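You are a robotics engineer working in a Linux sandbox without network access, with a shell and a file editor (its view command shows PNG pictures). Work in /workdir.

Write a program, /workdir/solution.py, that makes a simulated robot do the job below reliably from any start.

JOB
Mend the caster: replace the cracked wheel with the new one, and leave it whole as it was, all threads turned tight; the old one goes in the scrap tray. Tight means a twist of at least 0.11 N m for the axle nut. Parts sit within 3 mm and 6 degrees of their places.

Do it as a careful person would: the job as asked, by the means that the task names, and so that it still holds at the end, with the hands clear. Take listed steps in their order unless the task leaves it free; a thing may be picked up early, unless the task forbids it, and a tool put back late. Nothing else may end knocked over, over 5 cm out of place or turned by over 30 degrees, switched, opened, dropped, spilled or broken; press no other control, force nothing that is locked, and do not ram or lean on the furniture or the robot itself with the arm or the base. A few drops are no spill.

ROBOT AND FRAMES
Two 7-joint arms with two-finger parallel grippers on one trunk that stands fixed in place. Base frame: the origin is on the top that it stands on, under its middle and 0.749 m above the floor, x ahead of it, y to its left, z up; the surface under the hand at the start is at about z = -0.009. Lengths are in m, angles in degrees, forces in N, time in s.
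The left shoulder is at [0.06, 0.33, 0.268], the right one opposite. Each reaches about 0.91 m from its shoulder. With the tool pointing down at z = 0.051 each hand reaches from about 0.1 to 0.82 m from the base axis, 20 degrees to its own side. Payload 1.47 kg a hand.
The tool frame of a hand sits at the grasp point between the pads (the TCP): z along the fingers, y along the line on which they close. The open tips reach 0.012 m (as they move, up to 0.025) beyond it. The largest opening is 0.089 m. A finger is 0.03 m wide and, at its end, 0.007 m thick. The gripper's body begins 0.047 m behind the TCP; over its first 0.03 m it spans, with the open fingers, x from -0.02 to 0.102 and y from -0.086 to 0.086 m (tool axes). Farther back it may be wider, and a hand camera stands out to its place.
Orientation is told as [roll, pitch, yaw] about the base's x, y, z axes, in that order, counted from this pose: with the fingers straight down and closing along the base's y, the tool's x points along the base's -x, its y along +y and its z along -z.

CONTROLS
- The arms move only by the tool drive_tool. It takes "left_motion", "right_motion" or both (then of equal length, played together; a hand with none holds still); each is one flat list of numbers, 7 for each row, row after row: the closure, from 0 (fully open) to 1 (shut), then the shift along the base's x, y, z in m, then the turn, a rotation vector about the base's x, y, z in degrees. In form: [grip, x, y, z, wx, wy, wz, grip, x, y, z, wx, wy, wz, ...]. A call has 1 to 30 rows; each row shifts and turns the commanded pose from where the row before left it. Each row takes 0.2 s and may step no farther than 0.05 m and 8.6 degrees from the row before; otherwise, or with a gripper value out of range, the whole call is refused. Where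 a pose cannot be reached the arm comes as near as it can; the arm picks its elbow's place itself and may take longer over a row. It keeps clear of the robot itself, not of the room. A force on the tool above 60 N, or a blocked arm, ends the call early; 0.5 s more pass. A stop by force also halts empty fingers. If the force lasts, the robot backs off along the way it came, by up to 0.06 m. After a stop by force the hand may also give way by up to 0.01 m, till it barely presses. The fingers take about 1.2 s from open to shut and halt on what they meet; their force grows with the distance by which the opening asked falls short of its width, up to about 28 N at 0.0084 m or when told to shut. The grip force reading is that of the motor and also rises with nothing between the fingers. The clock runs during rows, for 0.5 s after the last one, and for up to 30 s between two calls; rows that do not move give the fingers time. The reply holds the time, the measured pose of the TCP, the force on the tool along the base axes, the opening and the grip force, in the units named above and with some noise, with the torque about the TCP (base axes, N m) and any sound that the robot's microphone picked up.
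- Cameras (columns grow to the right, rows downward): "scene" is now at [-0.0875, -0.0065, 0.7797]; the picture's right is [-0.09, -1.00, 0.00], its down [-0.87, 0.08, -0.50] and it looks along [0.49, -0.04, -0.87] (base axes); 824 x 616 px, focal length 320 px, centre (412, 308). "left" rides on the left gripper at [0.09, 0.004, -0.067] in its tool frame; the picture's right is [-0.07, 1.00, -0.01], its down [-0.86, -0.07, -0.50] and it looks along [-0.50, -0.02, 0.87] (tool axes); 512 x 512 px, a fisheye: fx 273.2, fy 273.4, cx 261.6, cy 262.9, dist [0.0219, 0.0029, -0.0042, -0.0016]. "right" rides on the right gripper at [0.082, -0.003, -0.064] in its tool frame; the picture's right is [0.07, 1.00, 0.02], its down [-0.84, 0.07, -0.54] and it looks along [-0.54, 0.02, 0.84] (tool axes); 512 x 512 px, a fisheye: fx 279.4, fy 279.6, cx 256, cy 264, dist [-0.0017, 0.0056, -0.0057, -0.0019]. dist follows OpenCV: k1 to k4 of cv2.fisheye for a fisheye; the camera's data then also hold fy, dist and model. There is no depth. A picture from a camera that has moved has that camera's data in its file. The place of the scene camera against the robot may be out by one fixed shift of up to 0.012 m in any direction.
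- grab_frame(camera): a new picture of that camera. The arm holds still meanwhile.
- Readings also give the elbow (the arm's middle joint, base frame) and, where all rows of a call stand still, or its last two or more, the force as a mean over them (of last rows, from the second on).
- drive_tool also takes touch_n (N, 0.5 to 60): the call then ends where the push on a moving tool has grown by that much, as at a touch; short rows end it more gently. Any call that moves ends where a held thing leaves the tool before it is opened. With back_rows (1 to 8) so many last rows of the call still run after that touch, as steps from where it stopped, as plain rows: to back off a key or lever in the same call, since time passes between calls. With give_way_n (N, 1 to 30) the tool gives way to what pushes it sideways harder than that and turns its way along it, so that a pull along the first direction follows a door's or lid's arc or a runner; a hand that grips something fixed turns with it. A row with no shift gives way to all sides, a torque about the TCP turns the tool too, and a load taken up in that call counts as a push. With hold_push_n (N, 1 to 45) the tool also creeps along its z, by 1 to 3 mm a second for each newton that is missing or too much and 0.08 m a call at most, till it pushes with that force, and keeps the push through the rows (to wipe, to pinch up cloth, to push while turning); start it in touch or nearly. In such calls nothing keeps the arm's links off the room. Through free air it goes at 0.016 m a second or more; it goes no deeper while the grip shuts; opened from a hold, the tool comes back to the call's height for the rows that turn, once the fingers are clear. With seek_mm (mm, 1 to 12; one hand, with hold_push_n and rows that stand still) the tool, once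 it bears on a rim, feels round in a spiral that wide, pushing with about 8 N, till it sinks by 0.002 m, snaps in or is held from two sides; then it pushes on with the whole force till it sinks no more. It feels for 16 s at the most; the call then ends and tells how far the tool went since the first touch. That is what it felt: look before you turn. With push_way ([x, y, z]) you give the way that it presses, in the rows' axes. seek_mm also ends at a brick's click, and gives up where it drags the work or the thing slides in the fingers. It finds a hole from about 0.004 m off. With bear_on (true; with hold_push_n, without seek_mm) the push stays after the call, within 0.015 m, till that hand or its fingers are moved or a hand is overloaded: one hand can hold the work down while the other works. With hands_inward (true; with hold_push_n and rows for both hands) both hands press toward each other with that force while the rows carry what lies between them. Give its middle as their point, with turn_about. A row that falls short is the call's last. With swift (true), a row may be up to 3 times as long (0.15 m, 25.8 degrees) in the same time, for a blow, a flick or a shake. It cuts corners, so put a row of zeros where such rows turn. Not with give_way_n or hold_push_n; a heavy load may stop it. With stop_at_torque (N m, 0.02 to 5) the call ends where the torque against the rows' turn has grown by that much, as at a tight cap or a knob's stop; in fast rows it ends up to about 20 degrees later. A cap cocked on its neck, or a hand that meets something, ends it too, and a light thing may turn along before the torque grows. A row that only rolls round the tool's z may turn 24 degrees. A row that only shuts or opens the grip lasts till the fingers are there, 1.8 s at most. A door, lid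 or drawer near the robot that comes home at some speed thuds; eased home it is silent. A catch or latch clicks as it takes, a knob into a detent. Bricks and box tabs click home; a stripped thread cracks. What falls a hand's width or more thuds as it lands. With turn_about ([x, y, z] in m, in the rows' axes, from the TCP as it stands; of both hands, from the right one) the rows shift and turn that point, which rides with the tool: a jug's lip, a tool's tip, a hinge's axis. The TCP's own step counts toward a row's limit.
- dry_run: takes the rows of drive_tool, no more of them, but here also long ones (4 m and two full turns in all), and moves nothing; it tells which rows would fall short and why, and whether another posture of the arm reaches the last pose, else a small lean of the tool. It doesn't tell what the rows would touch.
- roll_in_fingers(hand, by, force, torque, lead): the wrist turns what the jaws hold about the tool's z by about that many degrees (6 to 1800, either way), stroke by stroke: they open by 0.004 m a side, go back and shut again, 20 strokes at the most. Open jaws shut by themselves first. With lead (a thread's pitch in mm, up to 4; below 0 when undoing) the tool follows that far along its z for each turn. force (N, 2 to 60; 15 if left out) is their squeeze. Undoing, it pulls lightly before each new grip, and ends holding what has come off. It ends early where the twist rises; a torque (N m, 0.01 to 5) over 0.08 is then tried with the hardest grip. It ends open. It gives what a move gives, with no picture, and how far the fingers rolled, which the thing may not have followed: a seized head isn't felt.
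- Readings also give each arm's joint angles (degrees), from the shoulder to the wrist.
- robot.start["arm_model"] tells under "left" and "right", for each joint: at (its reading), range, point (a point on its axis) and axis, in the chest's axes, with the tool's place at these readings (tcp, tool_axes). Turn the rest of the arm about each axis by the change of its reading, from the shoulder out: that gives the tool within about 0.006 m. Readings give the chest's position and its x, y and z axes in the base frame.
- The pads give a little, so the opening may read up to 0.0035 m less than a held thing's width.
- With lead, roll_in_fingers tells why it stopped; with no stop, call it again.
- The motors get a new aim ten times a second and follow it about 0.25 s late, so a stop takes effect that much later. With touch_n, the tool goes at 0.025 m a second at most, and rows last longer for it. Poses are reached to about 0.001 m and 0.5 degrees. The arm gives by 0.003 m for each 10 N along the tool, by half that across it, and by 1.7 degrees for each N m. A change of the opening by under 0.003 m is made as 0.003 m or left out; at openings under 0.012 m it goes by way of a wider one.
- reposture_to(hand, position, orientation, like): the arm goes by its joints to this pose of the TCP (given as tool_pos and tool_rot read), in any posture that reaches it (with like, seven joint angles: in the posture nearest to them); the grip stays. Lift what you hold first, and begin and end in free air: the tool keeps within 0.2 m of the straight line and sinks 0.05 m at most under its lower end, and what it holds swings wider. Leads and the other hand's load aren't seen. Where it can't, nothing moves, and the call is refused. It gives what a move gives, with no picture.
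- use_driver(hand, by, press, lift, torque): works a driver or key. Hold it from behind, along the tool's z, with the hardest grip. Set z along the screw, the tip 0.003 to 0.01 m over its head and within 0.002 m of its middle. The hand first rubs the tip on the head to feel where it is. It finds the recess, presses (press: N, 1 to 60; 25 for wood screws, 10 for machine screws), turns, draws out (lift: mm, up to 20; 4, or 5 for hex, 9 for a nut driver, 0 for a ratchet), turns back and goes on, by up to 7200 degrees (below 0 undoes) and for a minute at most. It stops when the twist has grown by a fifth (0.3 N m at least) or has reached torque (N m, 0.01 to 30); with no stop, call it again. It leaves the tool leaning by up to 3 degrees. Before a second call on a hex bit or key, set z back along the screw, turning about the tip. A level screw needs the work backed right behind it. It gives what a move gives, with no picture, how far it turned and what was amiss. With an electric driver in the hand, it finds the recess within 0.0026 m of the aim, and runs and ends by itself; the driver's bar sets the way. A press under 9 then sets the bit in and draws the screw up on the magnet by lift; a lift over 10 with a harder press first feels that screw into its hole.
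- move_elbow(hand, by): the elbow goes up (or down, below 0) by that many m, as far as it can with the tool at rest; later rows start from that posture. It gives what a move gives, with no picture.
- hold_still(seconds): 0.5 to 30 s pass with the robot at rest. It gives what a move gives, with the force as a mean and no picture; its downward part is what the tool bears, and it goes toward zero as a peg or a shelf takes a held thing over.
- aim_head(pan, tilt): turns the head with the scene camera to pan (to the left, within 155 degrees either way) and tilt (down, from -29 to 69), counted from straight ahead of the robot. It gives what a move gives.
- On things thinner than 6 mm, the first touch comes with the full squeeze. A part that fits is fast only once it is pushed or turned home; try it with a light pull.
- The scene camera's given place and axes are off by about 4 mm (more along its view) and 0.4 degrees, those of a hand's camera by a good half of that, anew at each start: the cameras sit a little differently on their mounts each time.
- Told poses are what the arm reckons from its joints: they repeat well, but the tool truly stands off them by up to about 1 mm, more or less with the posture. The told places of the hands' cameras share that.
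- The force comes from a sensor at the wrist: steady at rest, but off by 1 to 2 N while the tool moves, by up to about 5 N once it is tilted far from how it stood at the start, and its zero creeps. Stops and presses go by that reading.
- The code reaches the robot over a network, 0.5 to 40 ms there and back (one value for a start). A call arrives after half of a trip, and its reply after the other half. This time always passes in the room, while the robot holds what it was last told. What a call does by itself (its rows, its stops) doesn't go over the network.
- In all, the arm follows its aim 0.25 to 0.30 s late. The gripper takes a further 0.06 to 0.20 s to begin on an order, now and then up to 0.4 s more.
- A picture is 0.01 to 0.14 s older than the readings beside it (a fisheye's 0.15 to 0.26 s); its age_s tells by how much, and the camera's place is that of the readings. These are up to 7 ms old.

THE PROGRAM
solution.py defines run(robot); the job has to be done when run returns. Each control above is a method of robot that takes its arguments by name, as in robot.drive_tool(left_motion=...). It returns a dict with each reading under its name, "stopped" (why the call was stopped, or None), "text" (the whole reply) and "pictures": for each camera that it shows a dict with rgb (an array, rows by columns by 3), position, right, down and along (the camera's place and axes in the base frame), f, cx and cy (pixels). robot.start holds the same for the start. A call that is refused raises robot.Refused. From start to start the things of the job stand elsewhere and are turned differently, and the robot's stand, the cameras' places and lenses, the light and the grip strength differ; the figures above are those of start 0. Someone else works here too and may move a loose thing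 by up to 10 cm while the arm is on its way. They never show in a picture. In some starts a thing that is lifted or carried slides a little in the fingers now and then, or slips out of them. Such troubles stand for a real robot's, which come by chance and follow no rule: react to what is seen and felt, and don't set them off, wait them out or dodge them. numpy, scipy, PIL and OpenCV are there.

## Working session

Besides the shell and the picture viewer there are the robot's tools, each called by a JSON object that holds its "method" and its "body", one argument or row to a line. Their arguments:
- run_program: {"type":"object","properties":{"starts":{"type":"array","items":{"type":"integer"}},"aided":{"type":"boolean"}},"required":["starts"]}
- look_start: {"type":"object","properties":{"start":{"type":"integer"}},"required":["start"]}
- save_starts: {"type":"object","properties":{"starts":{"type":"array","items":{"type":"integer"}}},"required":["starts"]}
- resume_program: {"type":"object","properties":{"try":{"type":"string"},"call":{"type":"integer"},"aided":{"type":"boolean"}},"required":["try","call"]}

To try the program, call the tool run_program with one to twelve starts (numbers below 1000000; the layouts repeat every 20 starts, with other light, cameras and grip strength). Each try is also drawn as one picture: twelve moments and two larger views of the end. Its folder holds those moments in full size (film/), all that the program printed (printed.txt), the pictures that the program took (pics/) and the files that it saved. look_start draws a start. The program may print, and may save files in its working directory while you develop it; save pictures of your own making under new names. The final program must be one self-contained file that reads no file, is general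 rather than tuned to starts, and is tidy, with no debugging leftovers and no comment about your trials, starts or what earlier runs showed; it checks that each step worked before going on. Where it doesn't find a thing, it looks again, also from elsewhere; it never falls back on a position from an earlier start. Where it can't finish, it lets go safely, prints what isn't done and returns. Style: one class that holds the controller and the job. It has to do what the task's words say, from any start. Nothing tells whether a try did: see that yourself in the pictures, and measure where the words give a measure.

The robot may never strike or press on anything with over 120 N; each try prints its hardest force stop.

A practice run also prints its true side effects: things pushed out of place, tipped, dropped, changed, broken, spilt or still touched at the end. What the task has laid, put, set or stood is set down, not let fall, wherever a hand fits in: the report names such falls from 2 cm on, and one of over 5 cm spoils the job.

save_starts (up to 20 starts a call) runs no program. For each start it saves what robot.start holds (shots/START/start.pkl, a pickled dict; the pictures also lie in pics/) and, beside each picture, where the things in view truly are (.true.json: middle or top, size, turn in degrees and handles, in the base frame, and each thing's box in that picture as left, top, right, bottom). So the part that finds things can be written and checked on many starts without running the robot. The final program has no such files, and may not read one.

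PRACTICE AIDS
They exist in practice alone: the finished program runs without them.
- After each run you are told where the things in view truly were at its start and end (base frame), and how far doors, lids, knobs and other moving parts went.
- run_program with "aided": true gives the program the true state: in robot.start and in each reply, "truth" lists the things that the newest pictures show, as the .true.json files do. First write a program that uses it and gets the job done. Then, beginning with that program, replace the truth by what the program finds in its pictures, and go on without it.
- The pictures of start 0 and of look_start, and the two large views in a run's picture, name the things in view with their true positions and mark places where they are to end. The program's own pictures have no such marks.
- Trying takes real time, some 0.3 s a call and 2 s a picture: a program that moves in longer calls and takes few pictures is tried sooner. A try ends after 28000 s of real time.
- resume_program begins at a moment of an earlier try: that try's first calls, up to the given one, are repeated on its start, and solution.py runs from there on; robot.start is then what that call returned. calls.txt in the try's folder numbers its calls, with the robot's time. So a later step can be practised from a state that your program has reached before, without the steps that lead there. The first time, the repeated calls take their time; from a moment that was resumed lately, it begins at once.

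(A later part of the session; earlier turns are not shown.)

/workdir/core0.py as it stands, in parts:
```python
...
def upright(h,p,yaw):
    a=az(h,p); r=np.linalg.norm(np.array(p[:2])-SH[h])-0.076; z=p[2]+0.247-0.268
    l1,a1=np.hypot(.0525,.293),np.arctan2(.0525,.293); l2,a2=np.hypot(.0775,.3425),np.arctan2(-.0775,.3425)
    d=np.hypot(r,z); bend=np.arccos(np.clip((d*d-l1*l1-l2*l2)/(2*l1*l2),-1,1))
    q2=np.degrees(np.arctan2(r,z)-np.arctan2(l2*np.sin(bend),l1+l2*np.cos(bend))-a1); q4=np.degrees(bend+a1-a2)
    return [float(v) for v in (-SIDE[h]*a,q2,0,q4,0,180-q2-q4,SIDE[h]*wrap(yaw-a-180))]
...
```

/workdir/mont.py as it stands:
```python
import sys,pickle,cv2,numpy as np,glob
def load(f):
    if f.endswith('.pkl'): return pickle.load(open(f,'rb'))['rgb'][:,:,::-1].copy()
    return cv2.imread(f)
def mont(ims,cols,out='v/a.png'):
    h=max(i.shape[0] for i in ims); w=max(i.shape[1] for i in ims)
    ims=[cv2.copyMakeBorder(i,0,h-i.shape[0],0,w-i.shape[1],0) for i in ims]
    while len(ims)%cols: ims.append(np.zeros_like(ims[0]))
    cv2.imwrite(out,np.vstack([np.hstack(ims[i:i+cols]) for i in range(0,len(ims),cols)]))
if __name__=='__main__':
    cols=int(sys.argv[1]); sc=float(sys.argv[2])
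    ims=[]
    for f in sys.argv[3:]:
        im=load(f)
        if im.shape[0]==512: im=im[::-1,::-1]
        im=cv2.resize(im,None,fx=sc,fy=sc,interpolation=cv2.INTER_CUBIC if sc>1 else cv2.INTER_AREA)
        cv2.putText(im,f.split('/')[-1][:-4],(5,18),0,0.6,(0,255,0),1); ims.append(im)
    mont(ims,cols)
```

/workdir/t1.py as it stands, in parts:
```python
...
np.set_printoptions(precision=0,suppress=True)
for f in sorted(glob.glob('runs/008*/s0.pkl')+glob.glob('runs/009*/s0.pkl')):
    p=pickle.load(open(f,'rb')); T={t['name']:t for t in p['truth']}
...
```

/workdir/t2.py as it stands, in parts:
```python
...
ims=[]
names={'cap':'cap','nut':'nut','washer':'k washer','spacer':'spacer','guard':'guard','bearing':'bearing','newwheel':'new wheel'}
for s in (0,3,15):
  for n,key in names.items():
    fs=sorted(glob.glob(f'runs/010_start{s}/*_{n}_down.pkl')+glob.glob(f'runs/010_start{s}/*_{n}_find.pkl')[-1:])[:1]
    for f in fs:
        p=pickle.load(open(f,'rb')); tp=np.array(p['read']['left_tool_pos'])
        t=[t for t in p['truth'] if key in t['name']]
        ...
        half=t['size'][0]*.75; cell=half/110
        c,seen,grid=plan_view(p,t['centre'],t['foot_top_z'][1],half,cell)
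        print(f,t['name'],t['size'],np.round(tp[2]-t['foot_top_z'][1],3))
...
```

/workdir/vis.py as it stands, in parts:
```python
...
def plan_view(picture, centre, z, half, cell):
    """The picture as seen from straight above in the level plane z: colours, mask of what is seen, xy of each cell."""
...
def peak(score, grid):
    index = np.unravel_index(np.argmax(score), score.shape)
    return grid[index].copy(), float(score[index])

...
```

View /workdir/v/a.png

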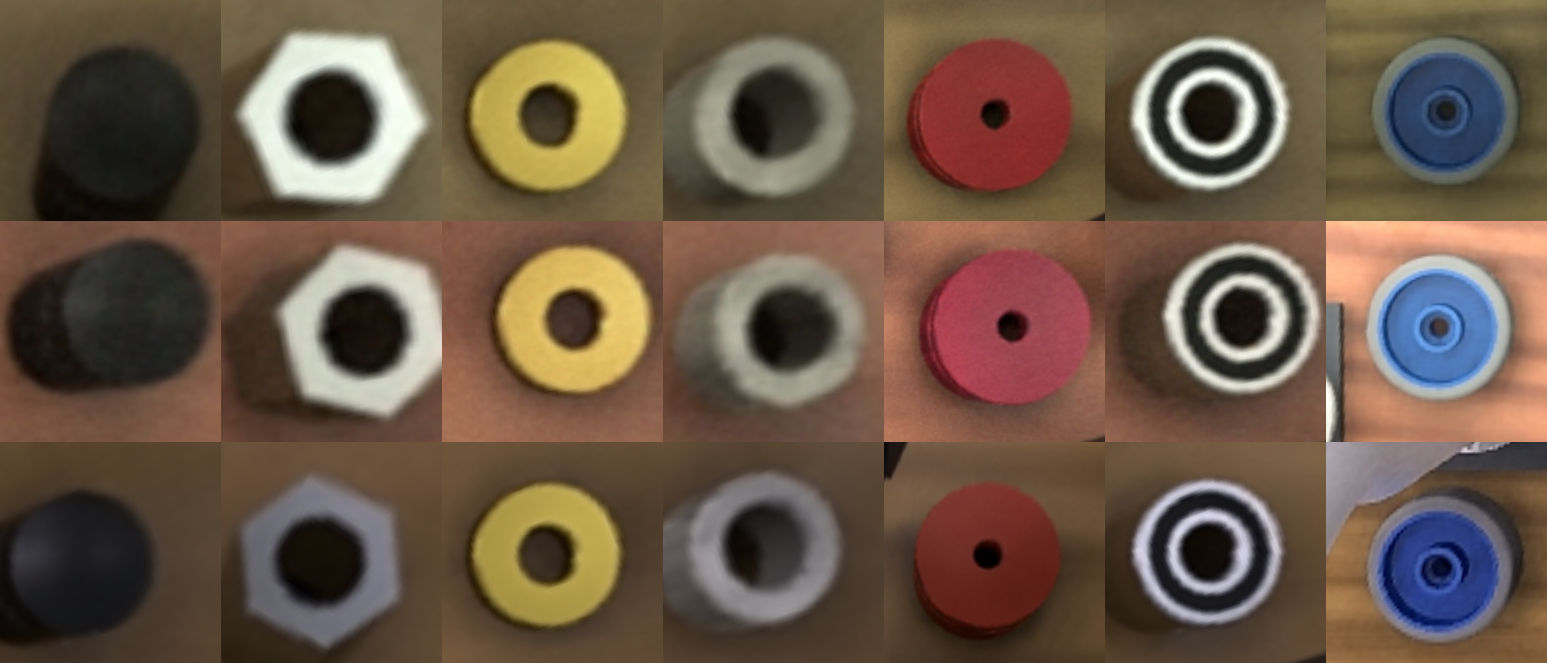

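```bash
cd /workdir && cat > t3.py <<'E'
from vis import *; import glob,pickle
from scipy.signal import find_peaks
def edge_field(c,sigma,floor):
    c=cv2.GaussianBlur(np.sqrt(c+4),(0,0),sigma)
    gx,gy=np.gradient(c,axis=(0,1)); g=(gx+1j*gy)*sigma
    return (g*g).sum(-1)/((abs(g)**2).sum(-1)+floor**2), np.sqrt((abs(g)**2).sum(-1))
def rings(o,radii):
    n=int(max(radii))+3; s=np.arange(-n,n+1); z=s[:,None]+1j*s[None,:]; K=0
    for r in radii:
        w=np.exp(-(abs(z)-r)**2/1.5); K=K+w/w.sum()*np.exp(2j*np.angle(z))/len(radii)
    f=lambda a,k: cv2.filter2D(a.astype(np.float32),-1,k.astype(np.float32),borderType=cv2.BORDER_CONSTANT)
    return f(o.real,K.real)+f(o.imag,K.imag)
names={'cap':('cap',[9.6]),'nut':('nut',[4.8,8.6]),'washer':('k washer',[5,13.5]),'spacer':('spacer',[5,9]),'guard':('guard',[5,27]),'bearing':('bearing',[5,8,11,13.3]),'newwheel':('new wheel',[14,19,44,48])}
for n,(key,rr) in names.items():
  for s,k in ((0,1.008),(3,.99),(15,1.0)):
    fs=sorted(glob.glob(f'runs/010_start{s}/*_{n}_down.pkl')+sorted(glob.glob(f'runs/010_start{s}/*_{n}_find.pkl'))[-1:])[:1]
    for f in fs:
        p=pickle.load(open(f,'rb')); tp=np.array(p['read']['left_tool_pos'])
        t=[t for t in p['truth'] if key in t['name']]
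        if not t: continue
        t=min(t,key=lambda t:np.linalg.norm(t['centre'][:2]-tp[:2]))
        half=t['size'][0]*.5+.01; cell=.00025
        c,seen,grid=plan_view(p,t['centre'],t['foot_top_z'][1],half,cell)
        o,m=edge_field(c,1.5,.3)
        q,v=peak(rings(o,np.array(rr)*k/.25),grid)
        d=np.linalg.norm(grid-q,axis=-1)/cell; prof=ndimage.mean(m,np.round(d).astype(int),np.arange(int(t['size'][0]*.55/cell)+4))
        pk=find_peaks(prof,prominence=.03)[0]
        print(n,s,np.round((q-t['centre'][:2])*1000,1),'%.2f'%v,[(round(i*.25/k,1),round(prof[i],2)) for i in pk])
E
python3 t3.py | sed 's/np.float64//g'
```

```text
cap 0 [1.8 1.5] 0.75 [((9.9), (0.81))]
cap 3 [-2.5  3.5] 0.81 [((4.3), (0.17)), ((9.6), (1.02))]
cap 15 [ 1.2 -3.5] 0.79 [((9.2), (0.95))]
nut 0 [0.7 0. ] 0.88 [((4.7), (4.01)), ((9.2), (2.37))]
nut 3 [0.  3.8] 0.91 [((4.8), (3.79)), ((9.1), (2.23))]
nut 15 [ 1.  -1.3] 0.89 [((4.8), (2.88)), ((8.8), (1.27))]
washer 0 [ 1.  -0.8] 0.92 [((5.5), (2.42)), ((13.6), (1.71))]
washer 3 [-2.2  4. ] 0.94 [((5.3), (2.54)), ((13.6), (1.85))]
washer 15 [ 0.5 -1. ] 0.93 [((5.2), (2.4)), ((13.2), (1.88))]
spacer 0 [0.7 0. ] 0.88 [((1.0), (0.56)), ((5.2), (2.09)), ((9.7), (1.31))]
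spacer 3 [-0.5  2. ] 0.88 [((1.0), (0.41)), ((5.1), (2.34)), ((9.3), (1.01))]
spacer 15 [-0.7 -1.3] 0.93 [((5.0), (1.99)), ((9.2), (1.43))]
guard 0 [1.5 0. ] 0.73 [((5.0), (1.53)), ((27.5), (0.6))]
guard 3 [-1.2  6. ] 0.59 [((5.1), (1.71)), ((28.0), (0.58))]
guard 15 [ 1.  -2.5] 0.78 [((5.0), (1.82)), ((26.5), (0.57))]
bearing 0 [ 0.5 -0.8] 0.96 [((5.5), (3.82)), ((8.2), (3.91)), ((11.4), (3.78)), ((13.9), (2.54))]
bearing 3 [-2.5  5.3] 0.94 [((5.3), (3.5)), ((8.3), (3.54)), ((11.4), (3.51)), ((13.9), (2.26))]
bearing 15 [ 0.  -1.3] 0.97 [((0.8), (0.12)), ((5.2), (3.8)), ((7.8), (3.59)), ((11.0), (3.64)), ((13.2), (2.47))]
newwheel 0 [ 0.8 -4.5] 0.42 [((7.2), (0.34)), ((10.7), (0.58)), ((14.4), (0.85)), ((18.6), (0.48)), ((25.0), (0.18)), ((35.2), (0.17)), ((45.4), (0.5)), ((49.4), (0.49)), ((59.8), (0.41))]
newwheel 3 [-1.2 -1. ] 0.62 [((4.0), (0.32)), ((9.3), (0.35)), ((11.4), (0.42)), ((13.6), (0.97)), ((19.2), (0.58)), ((24.7), (0.2)), ((44.7), (0.95)), ((48.7), (0.76)), ((58.6), (0.33))]
newwheel 15 [16.   1.7] 0.51 [((3.8), (0.47)), ((13.8), (0.83)), ((19.8), (0.65)), ((25.2), (0.24)), ((38.0), (0.23)), ((45.0), (0.63)), ((49.5), (0.4)), ((60.8), (0.34))]
```

```bash
cd /workdir && grep -rh -o "the commanded[^']*" runs/00[2-6]*/printed.txt | sort | uniq -c | sort -rn | head -5; cat > t4.py <<'E'
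from vis import *; import glob,pickle,sys
from mont import mont
def table_mask(p,zt):
    cell=.004
    c,seen,grid=plan_view(p,(.25,0),zt,.72,cell)
    c=np.log(cv2.GaussianBlur(c,(0,0),.8)+12)
    f=np.stack([c[...,0]-c[...,1],c[...,1]-c[...,2],c.mean(-1)],-1)
    near=seen&(grid[...,0]>-.05)&(grid[...,0]<.5)&(abs(grid[...,1])<.6)
    m=near.copy(); mu=np.median(f[near],0); cov=np.diag([.03,.05,.15])**2
    for i in range(4):
        d=np.sqrt(np.einsum('...i,ij,...j',f-mu,np.linalg.inv(cov),f-mu)); m=near&(d<3)
        mu=f[m].mean(0); cov=np.cov(f[m].T)+np.diag([.01,.015,.03])**2
    return np.exp(c)-12,(d<4.5)&seen,grid
ims=[]
fs=sorted(glob.glob('runs/008*/s0.pkl')+glob.glob('runs/009*/s0.pkl'))
for f in fs[:20]:
    p=pickle.load(open(f,'rb')); c,m,grid=table_mask(p,-.006)
    o=ndimage.binary_opening(~m,np.ones((2,2)))
    im=c.copy(); im[o]=im[o]*.4+np.array([0,0,150]); im=im[70:310][::-1,::-1,::-1].clip(0,255).astype(np.uint8).copy()
    cv2.putText(im,f[5:-7],(5,15),0,.5,(0,255,0)); ims.append(im)
mont(ims,4)
E
python3 t4.py
```

```text
     18 the commanded pose now lies on the row
```

View /workdir/v/a.png

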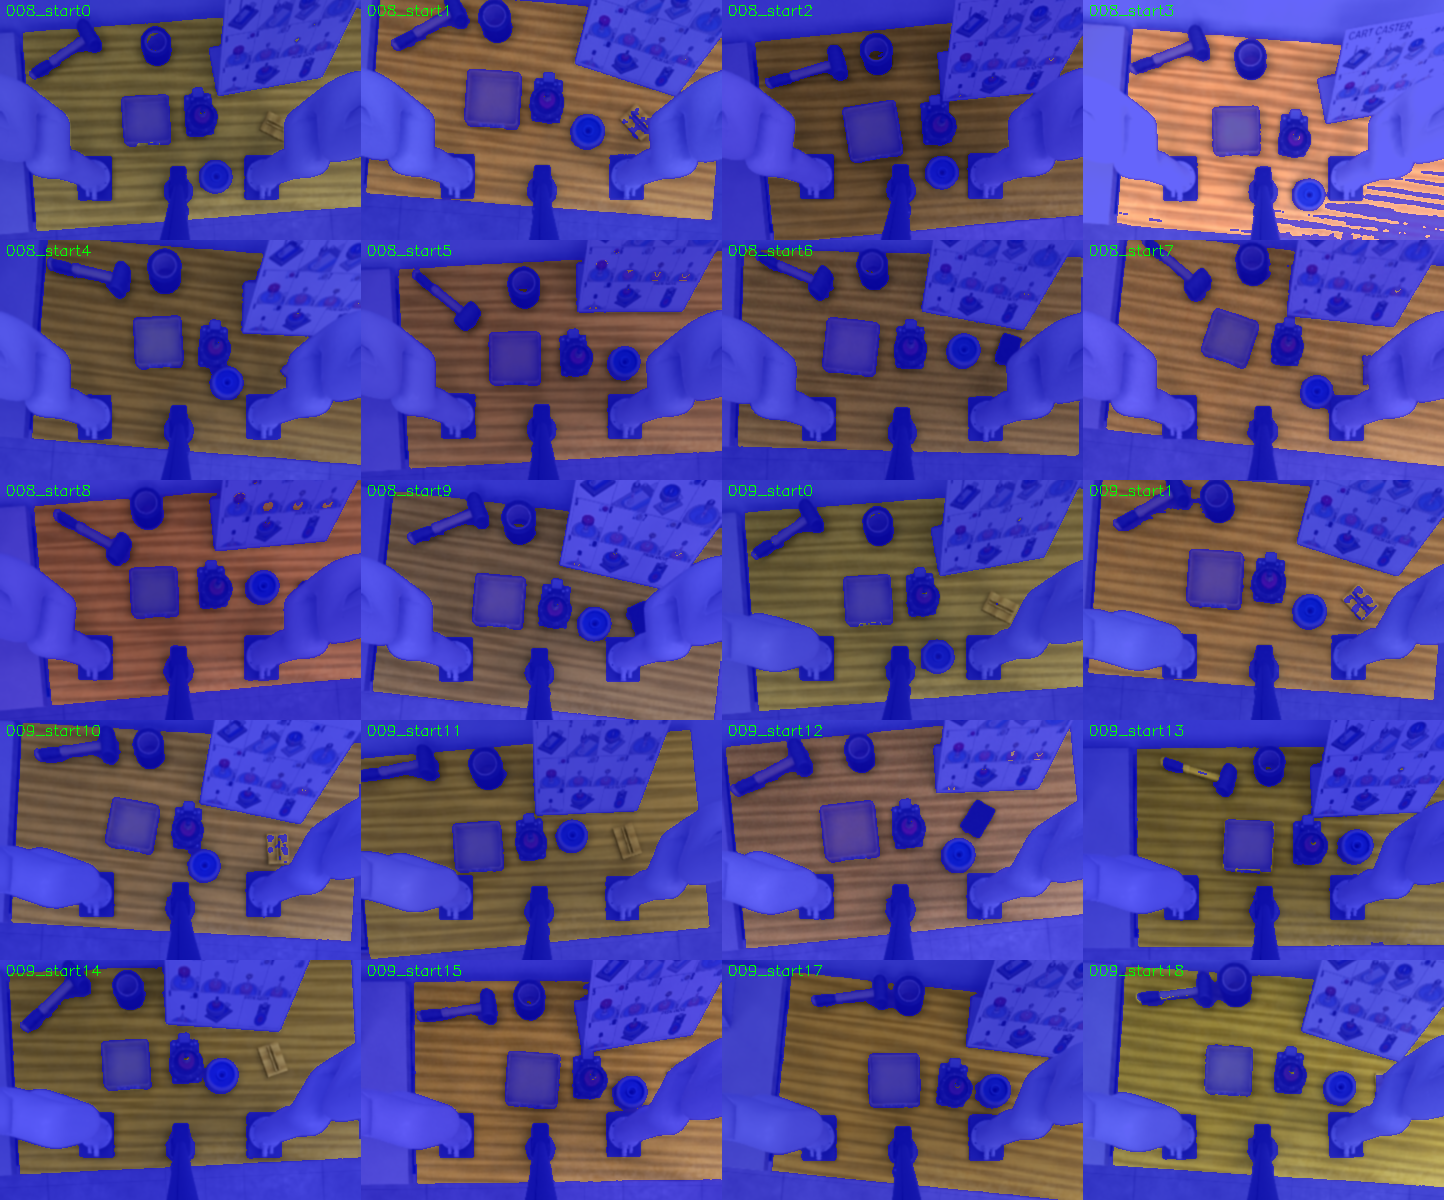

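```bash
cd /workdir && grep -rh -o "the commanded.\{0,120\}" runs/00[2-6]*/printed.txt | head -1; ls runs/010_start0/pics | head -5; cat > p1.py <<'E'
"""Mends a caster that is clamped to the table with its axle upright.

One hand takes cap, nut, washer, spacer, guard and bearing off the axle and sets them down on free spots of the table,
lays the cracked wheel in the scrap tray, and builds the stack up again on the new wheel. The cameras say where things
lie; heights and the line of the axle are felt. Lengths are in metres, angles in degrees, forces in newtons.
"""
from dataclasses import dataclass
from typing import Callable, Optional

import cv2
import numpy as np
from scipy import ndimage

SHOULDER = {"left": np.array([0.06, 0.33]), "right": np.array([0.06, -0.33])}
SIDE = {"left": 1, "right": -1}
OTHER = {"left": "right", "right": "left"}
FULL_GAP = 0.089
AXLE_TOP = 0.117
TRAY_RIM = 0.035
TRAY_FLOOR = 0.004
NUT_PITCH_MM = 1.5
NUT_TORQUE = 0.19
BODY_OUTLINE = np.array([(x, side * y) for side in (-1, 1)
                         for x, y in ((-0.03, 0.03), (-0.03, 0.086), (0.03, 0.086), (0.065, 0.04), (0.105, 0.03))])


def wrap(angle):
    return (angle + 180) % 360 - 180


def heading(angle):
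    return np.array([np.cos(np.radians(angle)), np.sin(np.radians(angle))])


def tool_axes(yaw):
    """The x and y axes, as rows, of a tool that points straight down."""
    return np.array([-heading(yaw), heading(yaw + 90)])


def distance(a, b):
    return np.linalg.norm(np.asarray(a) - b, axis=-1)


def tip_reach(gap):
    """How far the finger tips stand out beyond the TCP at this opening."""
    return np.interp(gap, [0, 0.017, 0.027, 0.04, 0.055, 0.07, 0.089],
                     [0.0239, 0.0248, 0.0247, 0.0237, 0.0218, 0.0184, 0.012])


def ramp(value, zero, one):
    return np.clip((value - zero) / (one - zero), 0, 1)


def red(r, g, b):
    return ramp((r - np.maximum(g, b)) / (r + 20), 0.25, 0.45)


def blue(r, g, b):
    return ramp((b - r) / (b + 20), 0.2, 0.35)


def brass(r, g, b):
    return ramp((np.minimum(r, g) - b) / (r + 20), 0.1, 0.2)


def steel(r, g, b):
    return ramp(abs(r - b) / (np.maximum(r, b) + 20), 0.4, 0.25)


def black(r, g, b):
    value = np.maximum(np.maximum(r, g), b)
    return ramp(value / (np.median(value) + 1), 0.9, 0.6) * (1 - red(r, g, b)) * (1 - blue(r, g, b))


def channels(colours):
    return np.moveaxis(colours, -1, 0)


def project(picture, points):
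    """Pixel columns and rows of base-frame points, and whether they lie in the picture."""
    rays = points - picture["position"]
    x, y, z = (rays @ np.asarray(picture[axis]) for axis in ("right", "down", "along"))
    off_axis = np.maximum(np.hypot(x, y), 1e-9)
    angle = np.arctan2(off_axis, z)
    if picture.get("model") == "fisheye":
        scale = angle * np.polyval([*picture["dist"][::-1], 1], angle ** 2) / off_axis
    else:
        scale = 1 / np.maximum(z, 1e-6)
    cols = picture["cx"] + picture["f"] * scale * x
    rows = picture["cy"] + picture.get("fy", picture["f"]) * scale * y
    height, width = picture["rgb"].shape[:2]
    return cols, rows, (angle < 1.02) & (cols > 1) & (cols < width - 2) & (rows > 1) & (rows < height - 2)


def square_grid(centre, half, cell):
    steps = np.arange(-round(half / cell), round(half / cell) + 1) * cell
    return np.stack(np.meshgrid(centre[0] + steps, centre[1] + steps, indexing="ij"), axis=-1)


def plan_view(picture, grid, z):
    """The picture's colours on a level grid at height z, and which cells it shows."""
    cols, rows, seen = project(picture, np.dstack([grid, np.full(grid.shape[:2], z)]))
    colours = cv2.remap(picture["rgb"].astype(np.float32), cols.astype(np.float32), rows.astype(np.float32),
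                        cv2.INTER_LINEAR, borderMode=cv2.BORDER_REPLICATE)
    return colours, seen


def correlate(values, kernel):
    return cv2.filter2D(values.astype(np.float32), -1, kernel.astype(np.float32), borderType=cv2.BORDER_CONSTANT)


def ring_mean(values, inner, outer):
    """Mean of the values over a ring round each cell; the radii are in cells."""
    radius = distance(square_grid((0, 0), outer + 1, 1), 0)
    ring = (radius >= inner) & (radius <= outer)
    return correlate(values, ring / ring.sum())


def gradients(colours):
    """The gradient of each colour channel as a complex number."""
    along_x, along_y = np.gradient(cv2.GaussianBlur(np.sqrt(colours + 4), (0, 0), 1.2), axis=(0, 1))
    return along_x + 1j * along_y


def circle_fits(colours, seen, radii):
    """For each radius (in cells) and each cell, how far edges run along that circle round it; 1 is all the way."""
    slopes = gradients(colours)
    edges = seen * (slopes ** 2).sum(-1) / ((abs(slopes) ** 2).sum(-1) + 0.03)
    offsets = square_grid((0, 0), max(radii) + 3, 1) @ [1, 1j]
    for radius in radii:
        weights = np.exp(-(abs(offsets) - radius) ** 2)
        kernel = weights / weights.sum() * np.exp(2j * np.angle(offsets))
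        yield correlate(edges.real, kernel.real) + correlate(edges.imag, kernel.imag)


def peak(score, grid):
    index = np.unravel_index(np.argmax(score), score.shape)
    return grid[index].copy(), float(score[index])


@dataclass(eq=False)
class Part:
    """A part of the stack, with the measures that it has on a caster of nominal size."""
    name: str
    width: float  # where the fingers take it
    radius: float
    height: float
    seat: float  # of its foot above the table when it is on the axle
    grip: float  # of the finger tips above its foot
    colour: Callable
    circles: dict  # radii of its round edges, by their height above its foot
    place: Optional[np.ndarray] = None  # where it was last seen or left, when off the axle
    floor: float = 0.0  # z of its foot there
E
cat > t5.py <<'E'
from p1 import *; import glob,pickle,time,collections
WH={.031:(.0139,.019,.045,.049),.016:(.06,)}
P=[Part('axle cap',.0192,.0096,.0155,.108,.002,black,{.0155:(.0096,),0:(.0096,)}),
Part('axle nut',.017,.009,.0105,.096,.001,steel,{.0105:(.0048,.0088)}),
Part('thick washer',.0265,.0133,.004,.0913,.0005,brass,{.004:(.0053,.0134)}),
Part('axle spacer',.018,.009,.0087,.0825,.001,steel,{.0087:(.0051,.0092)}),
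Part('thread guard',.054,.027,.0115,.0705,.002,red,{.0115:(.005,.027)}),
Part('wheel bearing',.0265,.0133,.0155,.0635,.0085,steel,{.0155:(.0053,.0081,.0113,.0136)}),
Part('new wheel',.038,.06,.031,.039,.022,blue,WH),Part('cracked wheel',.038,.06,.031,.039,.022,black,WH)]
def score(p,part,centre,half,cell,floor,k):
    grid=square_grid(centre,half+part.radius+.004,cell); fits=[]
    for h,radii in sorted(part.circles.items()):
        c,seen=plan_view(p,grid,floor+h*k); fits+=circle_fits(c,seen,np.array(radii)*k/cell)
    face=ring_mean(c,.0055/cell,.8*part.radius/cell)
    s=np.mean(fits,0); g=part.colour(*channels(face))
    return s*g*(distance(grid,centre)<half),s,g,grid
R=collections.defaultdict(list)
for st,k in ((0,1.008),(3,.99),(15,1.0)):
    zt=[t for t in pickle.load(open(f'runs/010_start{st}/s0.pkl','rb'))['truth'] if t['name']=='new wheel'][0]['foot_top_z'][0]
    for f in sorted(glob.glob(f'runs/010_start{st}/*_*.pkl')):
        if not any(x in f for x in ('down','find','carried','back2')): continue
        p=pickle.load(open(f,'rb')); tp=np.array(p['read']['left_tool_pos'])
        if p.get('model')!='fisheye': continue
        low=tp[2]<.1
        for part in P:
            t=[t for t in p['truth'] if t['name']==part.name and t['foot_top_z'][0]<zt+.01 and distance(t['centre'][:2],tp[:2])<(.01 if low else .15)]
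            if not t: continue
            t=t[0]; t0=time.time(); s,s0,g,grid=score(p,part,tp[:2],.02 if low else .16,.0004 if low else .0008,t['foot_top_z'][0],k); dt=time.time()-t0
            near=distance(grid,t['centre'][:2])<.009
            q,v=peak(s0*near,grid); i=np.argmax(s0*near); q2,v2=peak(s*~near,grid)
            o=min([t for t in p['truth'] if 'centre' in t],key=lambda t:distance(t['centre'][:2],q2))
            R[part.name,low].append('%.2f/%.1f|%.2f%s'%(v,g.flat[i],v2,o['name'].split()[-1][:3] if v2>.4 else ''))
for k in sorted(R): print(k,' '.join(R[k]))
print(dt)
E
python3 t5.py
```

```text
the commanded pose now lies on the row's line, as far along as the tool got ["right's z of: [350.0, -60.0]", "stopped in row 24 (righ
000_left.json
000_left.png
000_right.json
000_right.png
000_scene.json
('axle cap', np.False_) 0.67/1.0|0.44cap 0.73/1.0|0.38 0.66/1.0|0.38 0.92/1.0|0.36 0.78/1.0|0.39 0.77/1.0|0.40
('axle cap', np.True_) 0.65/1.0|0.39 0.61/1.0|0.37 0.60/1.0|0.12 0.57/1.0|0.27
('axle nut', np.False_) 0.94/1.0|0.77gua 0.94/1.0|0.75gua 0.95/1.0|0.98spa 0.94/1.0|0.98spa 0.93/1.0|0.97spa 0.94/1.0|0.76whe 0.93/1.0|0.72bea 0.93/1.0|0.62cap 0.93/1.0|0.55cap 0.92/1.0|0.97spa 0.26/0.1|0.56nut
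('axle nut', np.True_) 0.92/1.0|0.25 0.93/1.0|0.23 0.93/1.0|0.24 0.91/1.0|0.19
('axle spacer', np.False_) 0.99/1.0|0.95nut 0.98/1.0|0.85bea 0.97/1.0|0.95nut 0.98/1.0|0.93nut 0.98/1.0|0.91nut 0.99/1.0|0.42bea
('axle spacer', np.True_) 0.95/1.0|0.26 0.95/1.0|0.35 0.94/1.0|0.18 0.96/1.0|0.24
('cracked wheel', np.False_) 0.66/1.0|0.50whe 0.56/1.0|0.37
('cracked wheel', np.True_) 0.39/0.3|0.06 0.41/0.4|0.10 0.60/0.7|0.21
('new wheel', np.False_) 0.86/1.0|0.69whe 0.88/1.0|0.59whe
('new wheel', np.True_) 0.56/1.0|0.37 0.74/1.0|0.27
('thick washer', np.False_) 0.96/1.0|0.58was 0.95/1.0|0.46was 0.90/1.0|0.46was 0.90/1.0|0.30 0.91/1.0|0.45bea 0.90/1.0|0.33 0.97/1.0|0.53bea 0.81/1.0|0.33
('thick washer', np.True_) 0.96/1.0|0.21 0.97/1.0|0.21 0.96/1.0|0.22 0.96/1.0|0.21
('thread guard', np.False_) 0.94/1.0|0.22 0.93/1.0|0.23 0.93/1.0|0.19 0.91/0.9|0.18
('thread guard', np.True_) 0.86/1.0|0.19 0.80/1.0|0.17 0.65/0.9|0.43gua 0.86/1.0|0.16
('wheel bearing', np.False_) 0.84/1.0|0.78spa 0.92/1.0|0.69spa 0.87/1.0|0.37
('wheel bearing', np.True_) 0.98/1.0|0.21 0.98/1.0|0.35 0.97/1.0|0.62bea 0.98/1.0|0.19
0.1445019245147705
```

```bash
cd /workdir && cat > t6.py <<'E'
import glob,pickle,numpy as np,collections
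R=collections.defaultdict(list)
for s in range(10):
    T={}
    for f in glob.glob(f'runs/008_start{s}/*.pkl'):
        for t in pickle.load(open(f,'rb'))['truth']: T[t['name']]=t
    zt=T['new wheel']['foot_top_z'][0]; k=(T['thread guard']['foot_top_z'][1]-zt)/.082
    for n,t in T.items():
        if 'foot_top_z' in t: R[n].append(np.round((np.array(t['foot_top_z'])-zt)/k*1000,1))
for n,v in R.items(): v=np.array(v); print(n,len(v),v.mean(0).round(1),v.min(0),v.max(0))
E
python3 t6.py; grep -h 'cap above\|^roll\|twist\|check' runs/010_start0/log.txt | cut -c1-330; cat runs/010_start0/printed.txt | tail -5
```

```text
new wheel 10 [ 0.  30.6] [ 0.  30.3] [ 0. 31.]
thread guard 10 [70.6 82. ] [70. 82.] [71.3 82. ]
thick washer 10 [90.4 94.4] [89.8 93.7] [91. 95.]
axle nut 10 [ 95.3 105.6] [ 94.7 105. ] [ 95.8 106.4]
axle cap 10 [107.6 123. ] [107. 122.] [108.4 124. ]
cracked wheel 10 [38.9 69.7] [38.5 69. ] [39.5 70.3]
scrap tray 10 [ 0.  34.9] [ 0. 33.] [ 0.  37.1]
washer rest 9 [ 0.  15.1] [ 0.  13.7] [ 0.  16.4]
caster leaflet 9 [  0.  264.7] [  0. 250.] [  0.  281.6]
duct tape 10 [ 0.  49.2] [ 0.  46.4] [ 0.  52.3]
roll t 135.3 p [0.2632, -0.0854, 0.1168] r [-0.2, 0.6, -93.7] F [-0.4, 0.0, -0.3] M [0.01, -0.05, 0.0] gap 0.027 0.0  ['fingers rolled: -871.0', 'strokes: 7']
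roll t 197.2 p [0.2634, -0.0853, 0.1195] r [-0.6, -0.1, -94.0] F [-0.5, 0.0, -0.1] M [0.0, -0.07, 0.0] gap 0.0255 0.1  ['fingers rolled: -720.0', 'strokes: 5']
roll t 228.6 p [0.2634, -0.0855, 0.126] r [-0.2, -0.2, -94.0] F [-0.7, -0.1, -0.3] M [0.02, -0.08, 0.0] gap 0.0163 27.8 it has come off its thread and is still held ['fingers rolled: -360.0', 'strokes: 3']
roll t 818.1 p [0.2634, -0.085, 0.1172] r [-0.8, 0.0, -68.1] F [-0.2, 0.2, -1.2] M [-0.02, 0.0, -0.01] gap 0.0255 0.0  ['fingers rolled: 1090.0', 'strokes: 7']
roll t 885.9 p [0.2637, -0.0852, 0.1141] r [0.9, 0.1, 120.5] F [-0.4, 0.0, -1.2] M [-0.01, -0.04, -0.01] gap 0.0262 0.1 the twist at the wrist rose to the torque asked for ['fingers rolled: 756.0', 'strokes: 7']
check t 887.3 p [0.2637, -0.0852, 0.1141] r [0.9, 0.0, 120.7] F [-0.3, 0.0, -1.1] M [-0.02, 0.01, 0.09] gap 0.0167 28.1  []
twist t 888.0 p [0.2637, -0.0852, 0.1141] r [0.9, 0.0, 119.7] F [-0.6, -0.5, -1.1] M [0.0, -0.01, 0.42] gap 0.0171 27.9  []
cap above 11.7 t 910.8 p [0.2636, -0.085, 0.1378] r [1.2, 0.1, 116.4] F [-0.4, 0.2, -0.9] M [-0.03, -0.05, 0.0] gap 0.0194 27.6  []
cap above 10.6 t 911.6 p [0.2637, -0.0848, 0.1367] r [1.1, 0.1, 116.4] F [-0.4, 0.1, -1.0] M [-0.02, -0.03, 0.0] gap 0.0194 27.9  []
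cap above 9.4 t 912.3 p [0.2635, -0.0851, 0.1355] r [1.1, 0.1, 116.4] F [-0.3, -0.1, -1.0] M [0.0, -0.03, 0.0] gap 0.0194 28.0  []
cap above 9.6 t 913.1 p [0.2635, -0.0851, 0.1357] r [1.1, 0.1, 116.4] F [-0.3, -0.1, -0.9] M [0.0, -0.02, -0.01] gap 0.0194 27.6  []
cap above 7.6 t 913.9 p [0.2636, -0.0848, 0.1337] r [1.2, 0.0, 116.4] F [-0.3, 0.1, -1.1] M [-0.02, -0.02, 0.0] gap 0.0194 28.1  []
cap above 7.6 t 914.6 p [0.2636, -0.0848, 0.1337] r [1.1, 0.1, 116.4] F [-0.2, 0.0, -0.7] M [0.0, -0.01, 0.0] gap 0.0194 27.8  []
cap above 6.3 t 915.4 p [0.2636, -0.0848, 0.1324] r [1.1, 0.1, 116.4] F [-0.4, 0.2, -0.9] M [-0.03, -0.05, -0.01] gap 0.0194 27.5  []
cap above 5.2 t 916.1 p [0.2637, -0.0855, 0.1313] r [1.2, 0.1, 116.4] F [0.0, 0.1, -1.1] M [-0.01, 0.02, -0.01] gap 0.0194 27.5  []
cap above 4.0 t 916.9 p [0.2637, -0.0849, 0.1301] r [1.1, 0.1, 116.4] F [-0.1, 0.3, -1.1] M [-0.05, 0.0, -0.01] gap 0.0194 27.7  []
cap above 3.1 t 917.6 p [0.2637, -0.085, 0.1292] r [1.1, 0.1, 116.4] F [-0.3, 0.1, -0.7] M [-0.01, -0.03, -0.01] gap 0.0194 28.3  []
cap above 2.0 t 918.4 p [0.2638, -0.0851, 0.1281] r [1.1, 0.1, 116.3] F [-0.2, 0.1, -0.9] M [-0.01, -0.01, 0.0] gap 0.0194 27.9  []
cap above 1.8 t 919.1 p [0.2638, -0.0852, 0.1279] r [1.1, 0.1, 116.3] F [-0.7, 0.7, 1.6] M [-0.01, -0.04, -0.01] gap 0.0194 28.1  []
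cap above 1.7 t 919.9 p [0.2638, -0.0853, 0.1278] r [1.1, 0.1, 116.3] F [-1.3, 1.7, 4.3] M [0.01, -0.02, -0.01] gap 0.0194 28.4  []
cap above 1.6 t 920.6 p [0.2638, -0.0853, 0.1277] r [1.1, 0.0, 116.3] F [-2.0, 2.7, 6.7] M [0.09, -0.02, -0.01] gap 0.0194 27.9  []
cap above 0.7 t 921.4 p [0.2632, -0.0848, 0.1268] r [1.1, 0.0, 116.3] F [-2.7, 3.7, 7.8] M [0.13, 0.01, -0.05] gap 0.0194 28.1  ['heard: snap']
cap above 0.7 t 922.1 p [0.2632, -0.0849, 0.1268] r [1.1, 0.0, 116.3] F [-2.5, 4.2, 9.6] M [0.07, 0.06, -0.01] gap 0.0194 27.6  []
cap above 0.7 t 922.9 p [0.2633, -0.0849, 0.1268] r [1.2, 0.0, 116.4] F [-3.0, 5.3, 11.6] M [0.09, 0.08, 0.01] gap 0.0194 28.2  []
cap above 0.6 t 923.6 p [0.2633, -0.085, 0.1267] r [1.1, 0.0, 116.3] F [-3.7, 6.3, 14.1] M [0.17, 0.07, -0.01] gap 0.0194 27.8  []
cap above 0.6 t 924.4 p [0.2633, -0.085, 0.1267] r [1.0, 0.0, 116.3] F [-4.0, 7.3, 16.6] M [0.16, 0.07, -0.02] gap 0.0194 28.1  []
cap above 0.6 t 925.1 p [0.2633, -0.0851, 0.1267] r [1.1, 0.1, 116.3] F [-4.3, 7.7, 16.5] M [0.12, 0.04, -0.02] gap 0.0194 27.4  []
cap above 0.4 t 925.9 p [0.2633, -0.0851, 0.1265] r [1.1, 0.1, 116.3] F [-4.9, 8.9, 18.6] M [0.12, 0.06, 0.01] gap 0.0194 27.9  []
cap above 0.3 t 926.6 p [0.2633, -0.0851, 0.1264] r [0.9, 0.1, 116.3] F [-5.4, 10.1, 21.2] M [0.14, 0.05, 0.02] gap 0.0194 27.7  []
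done
```

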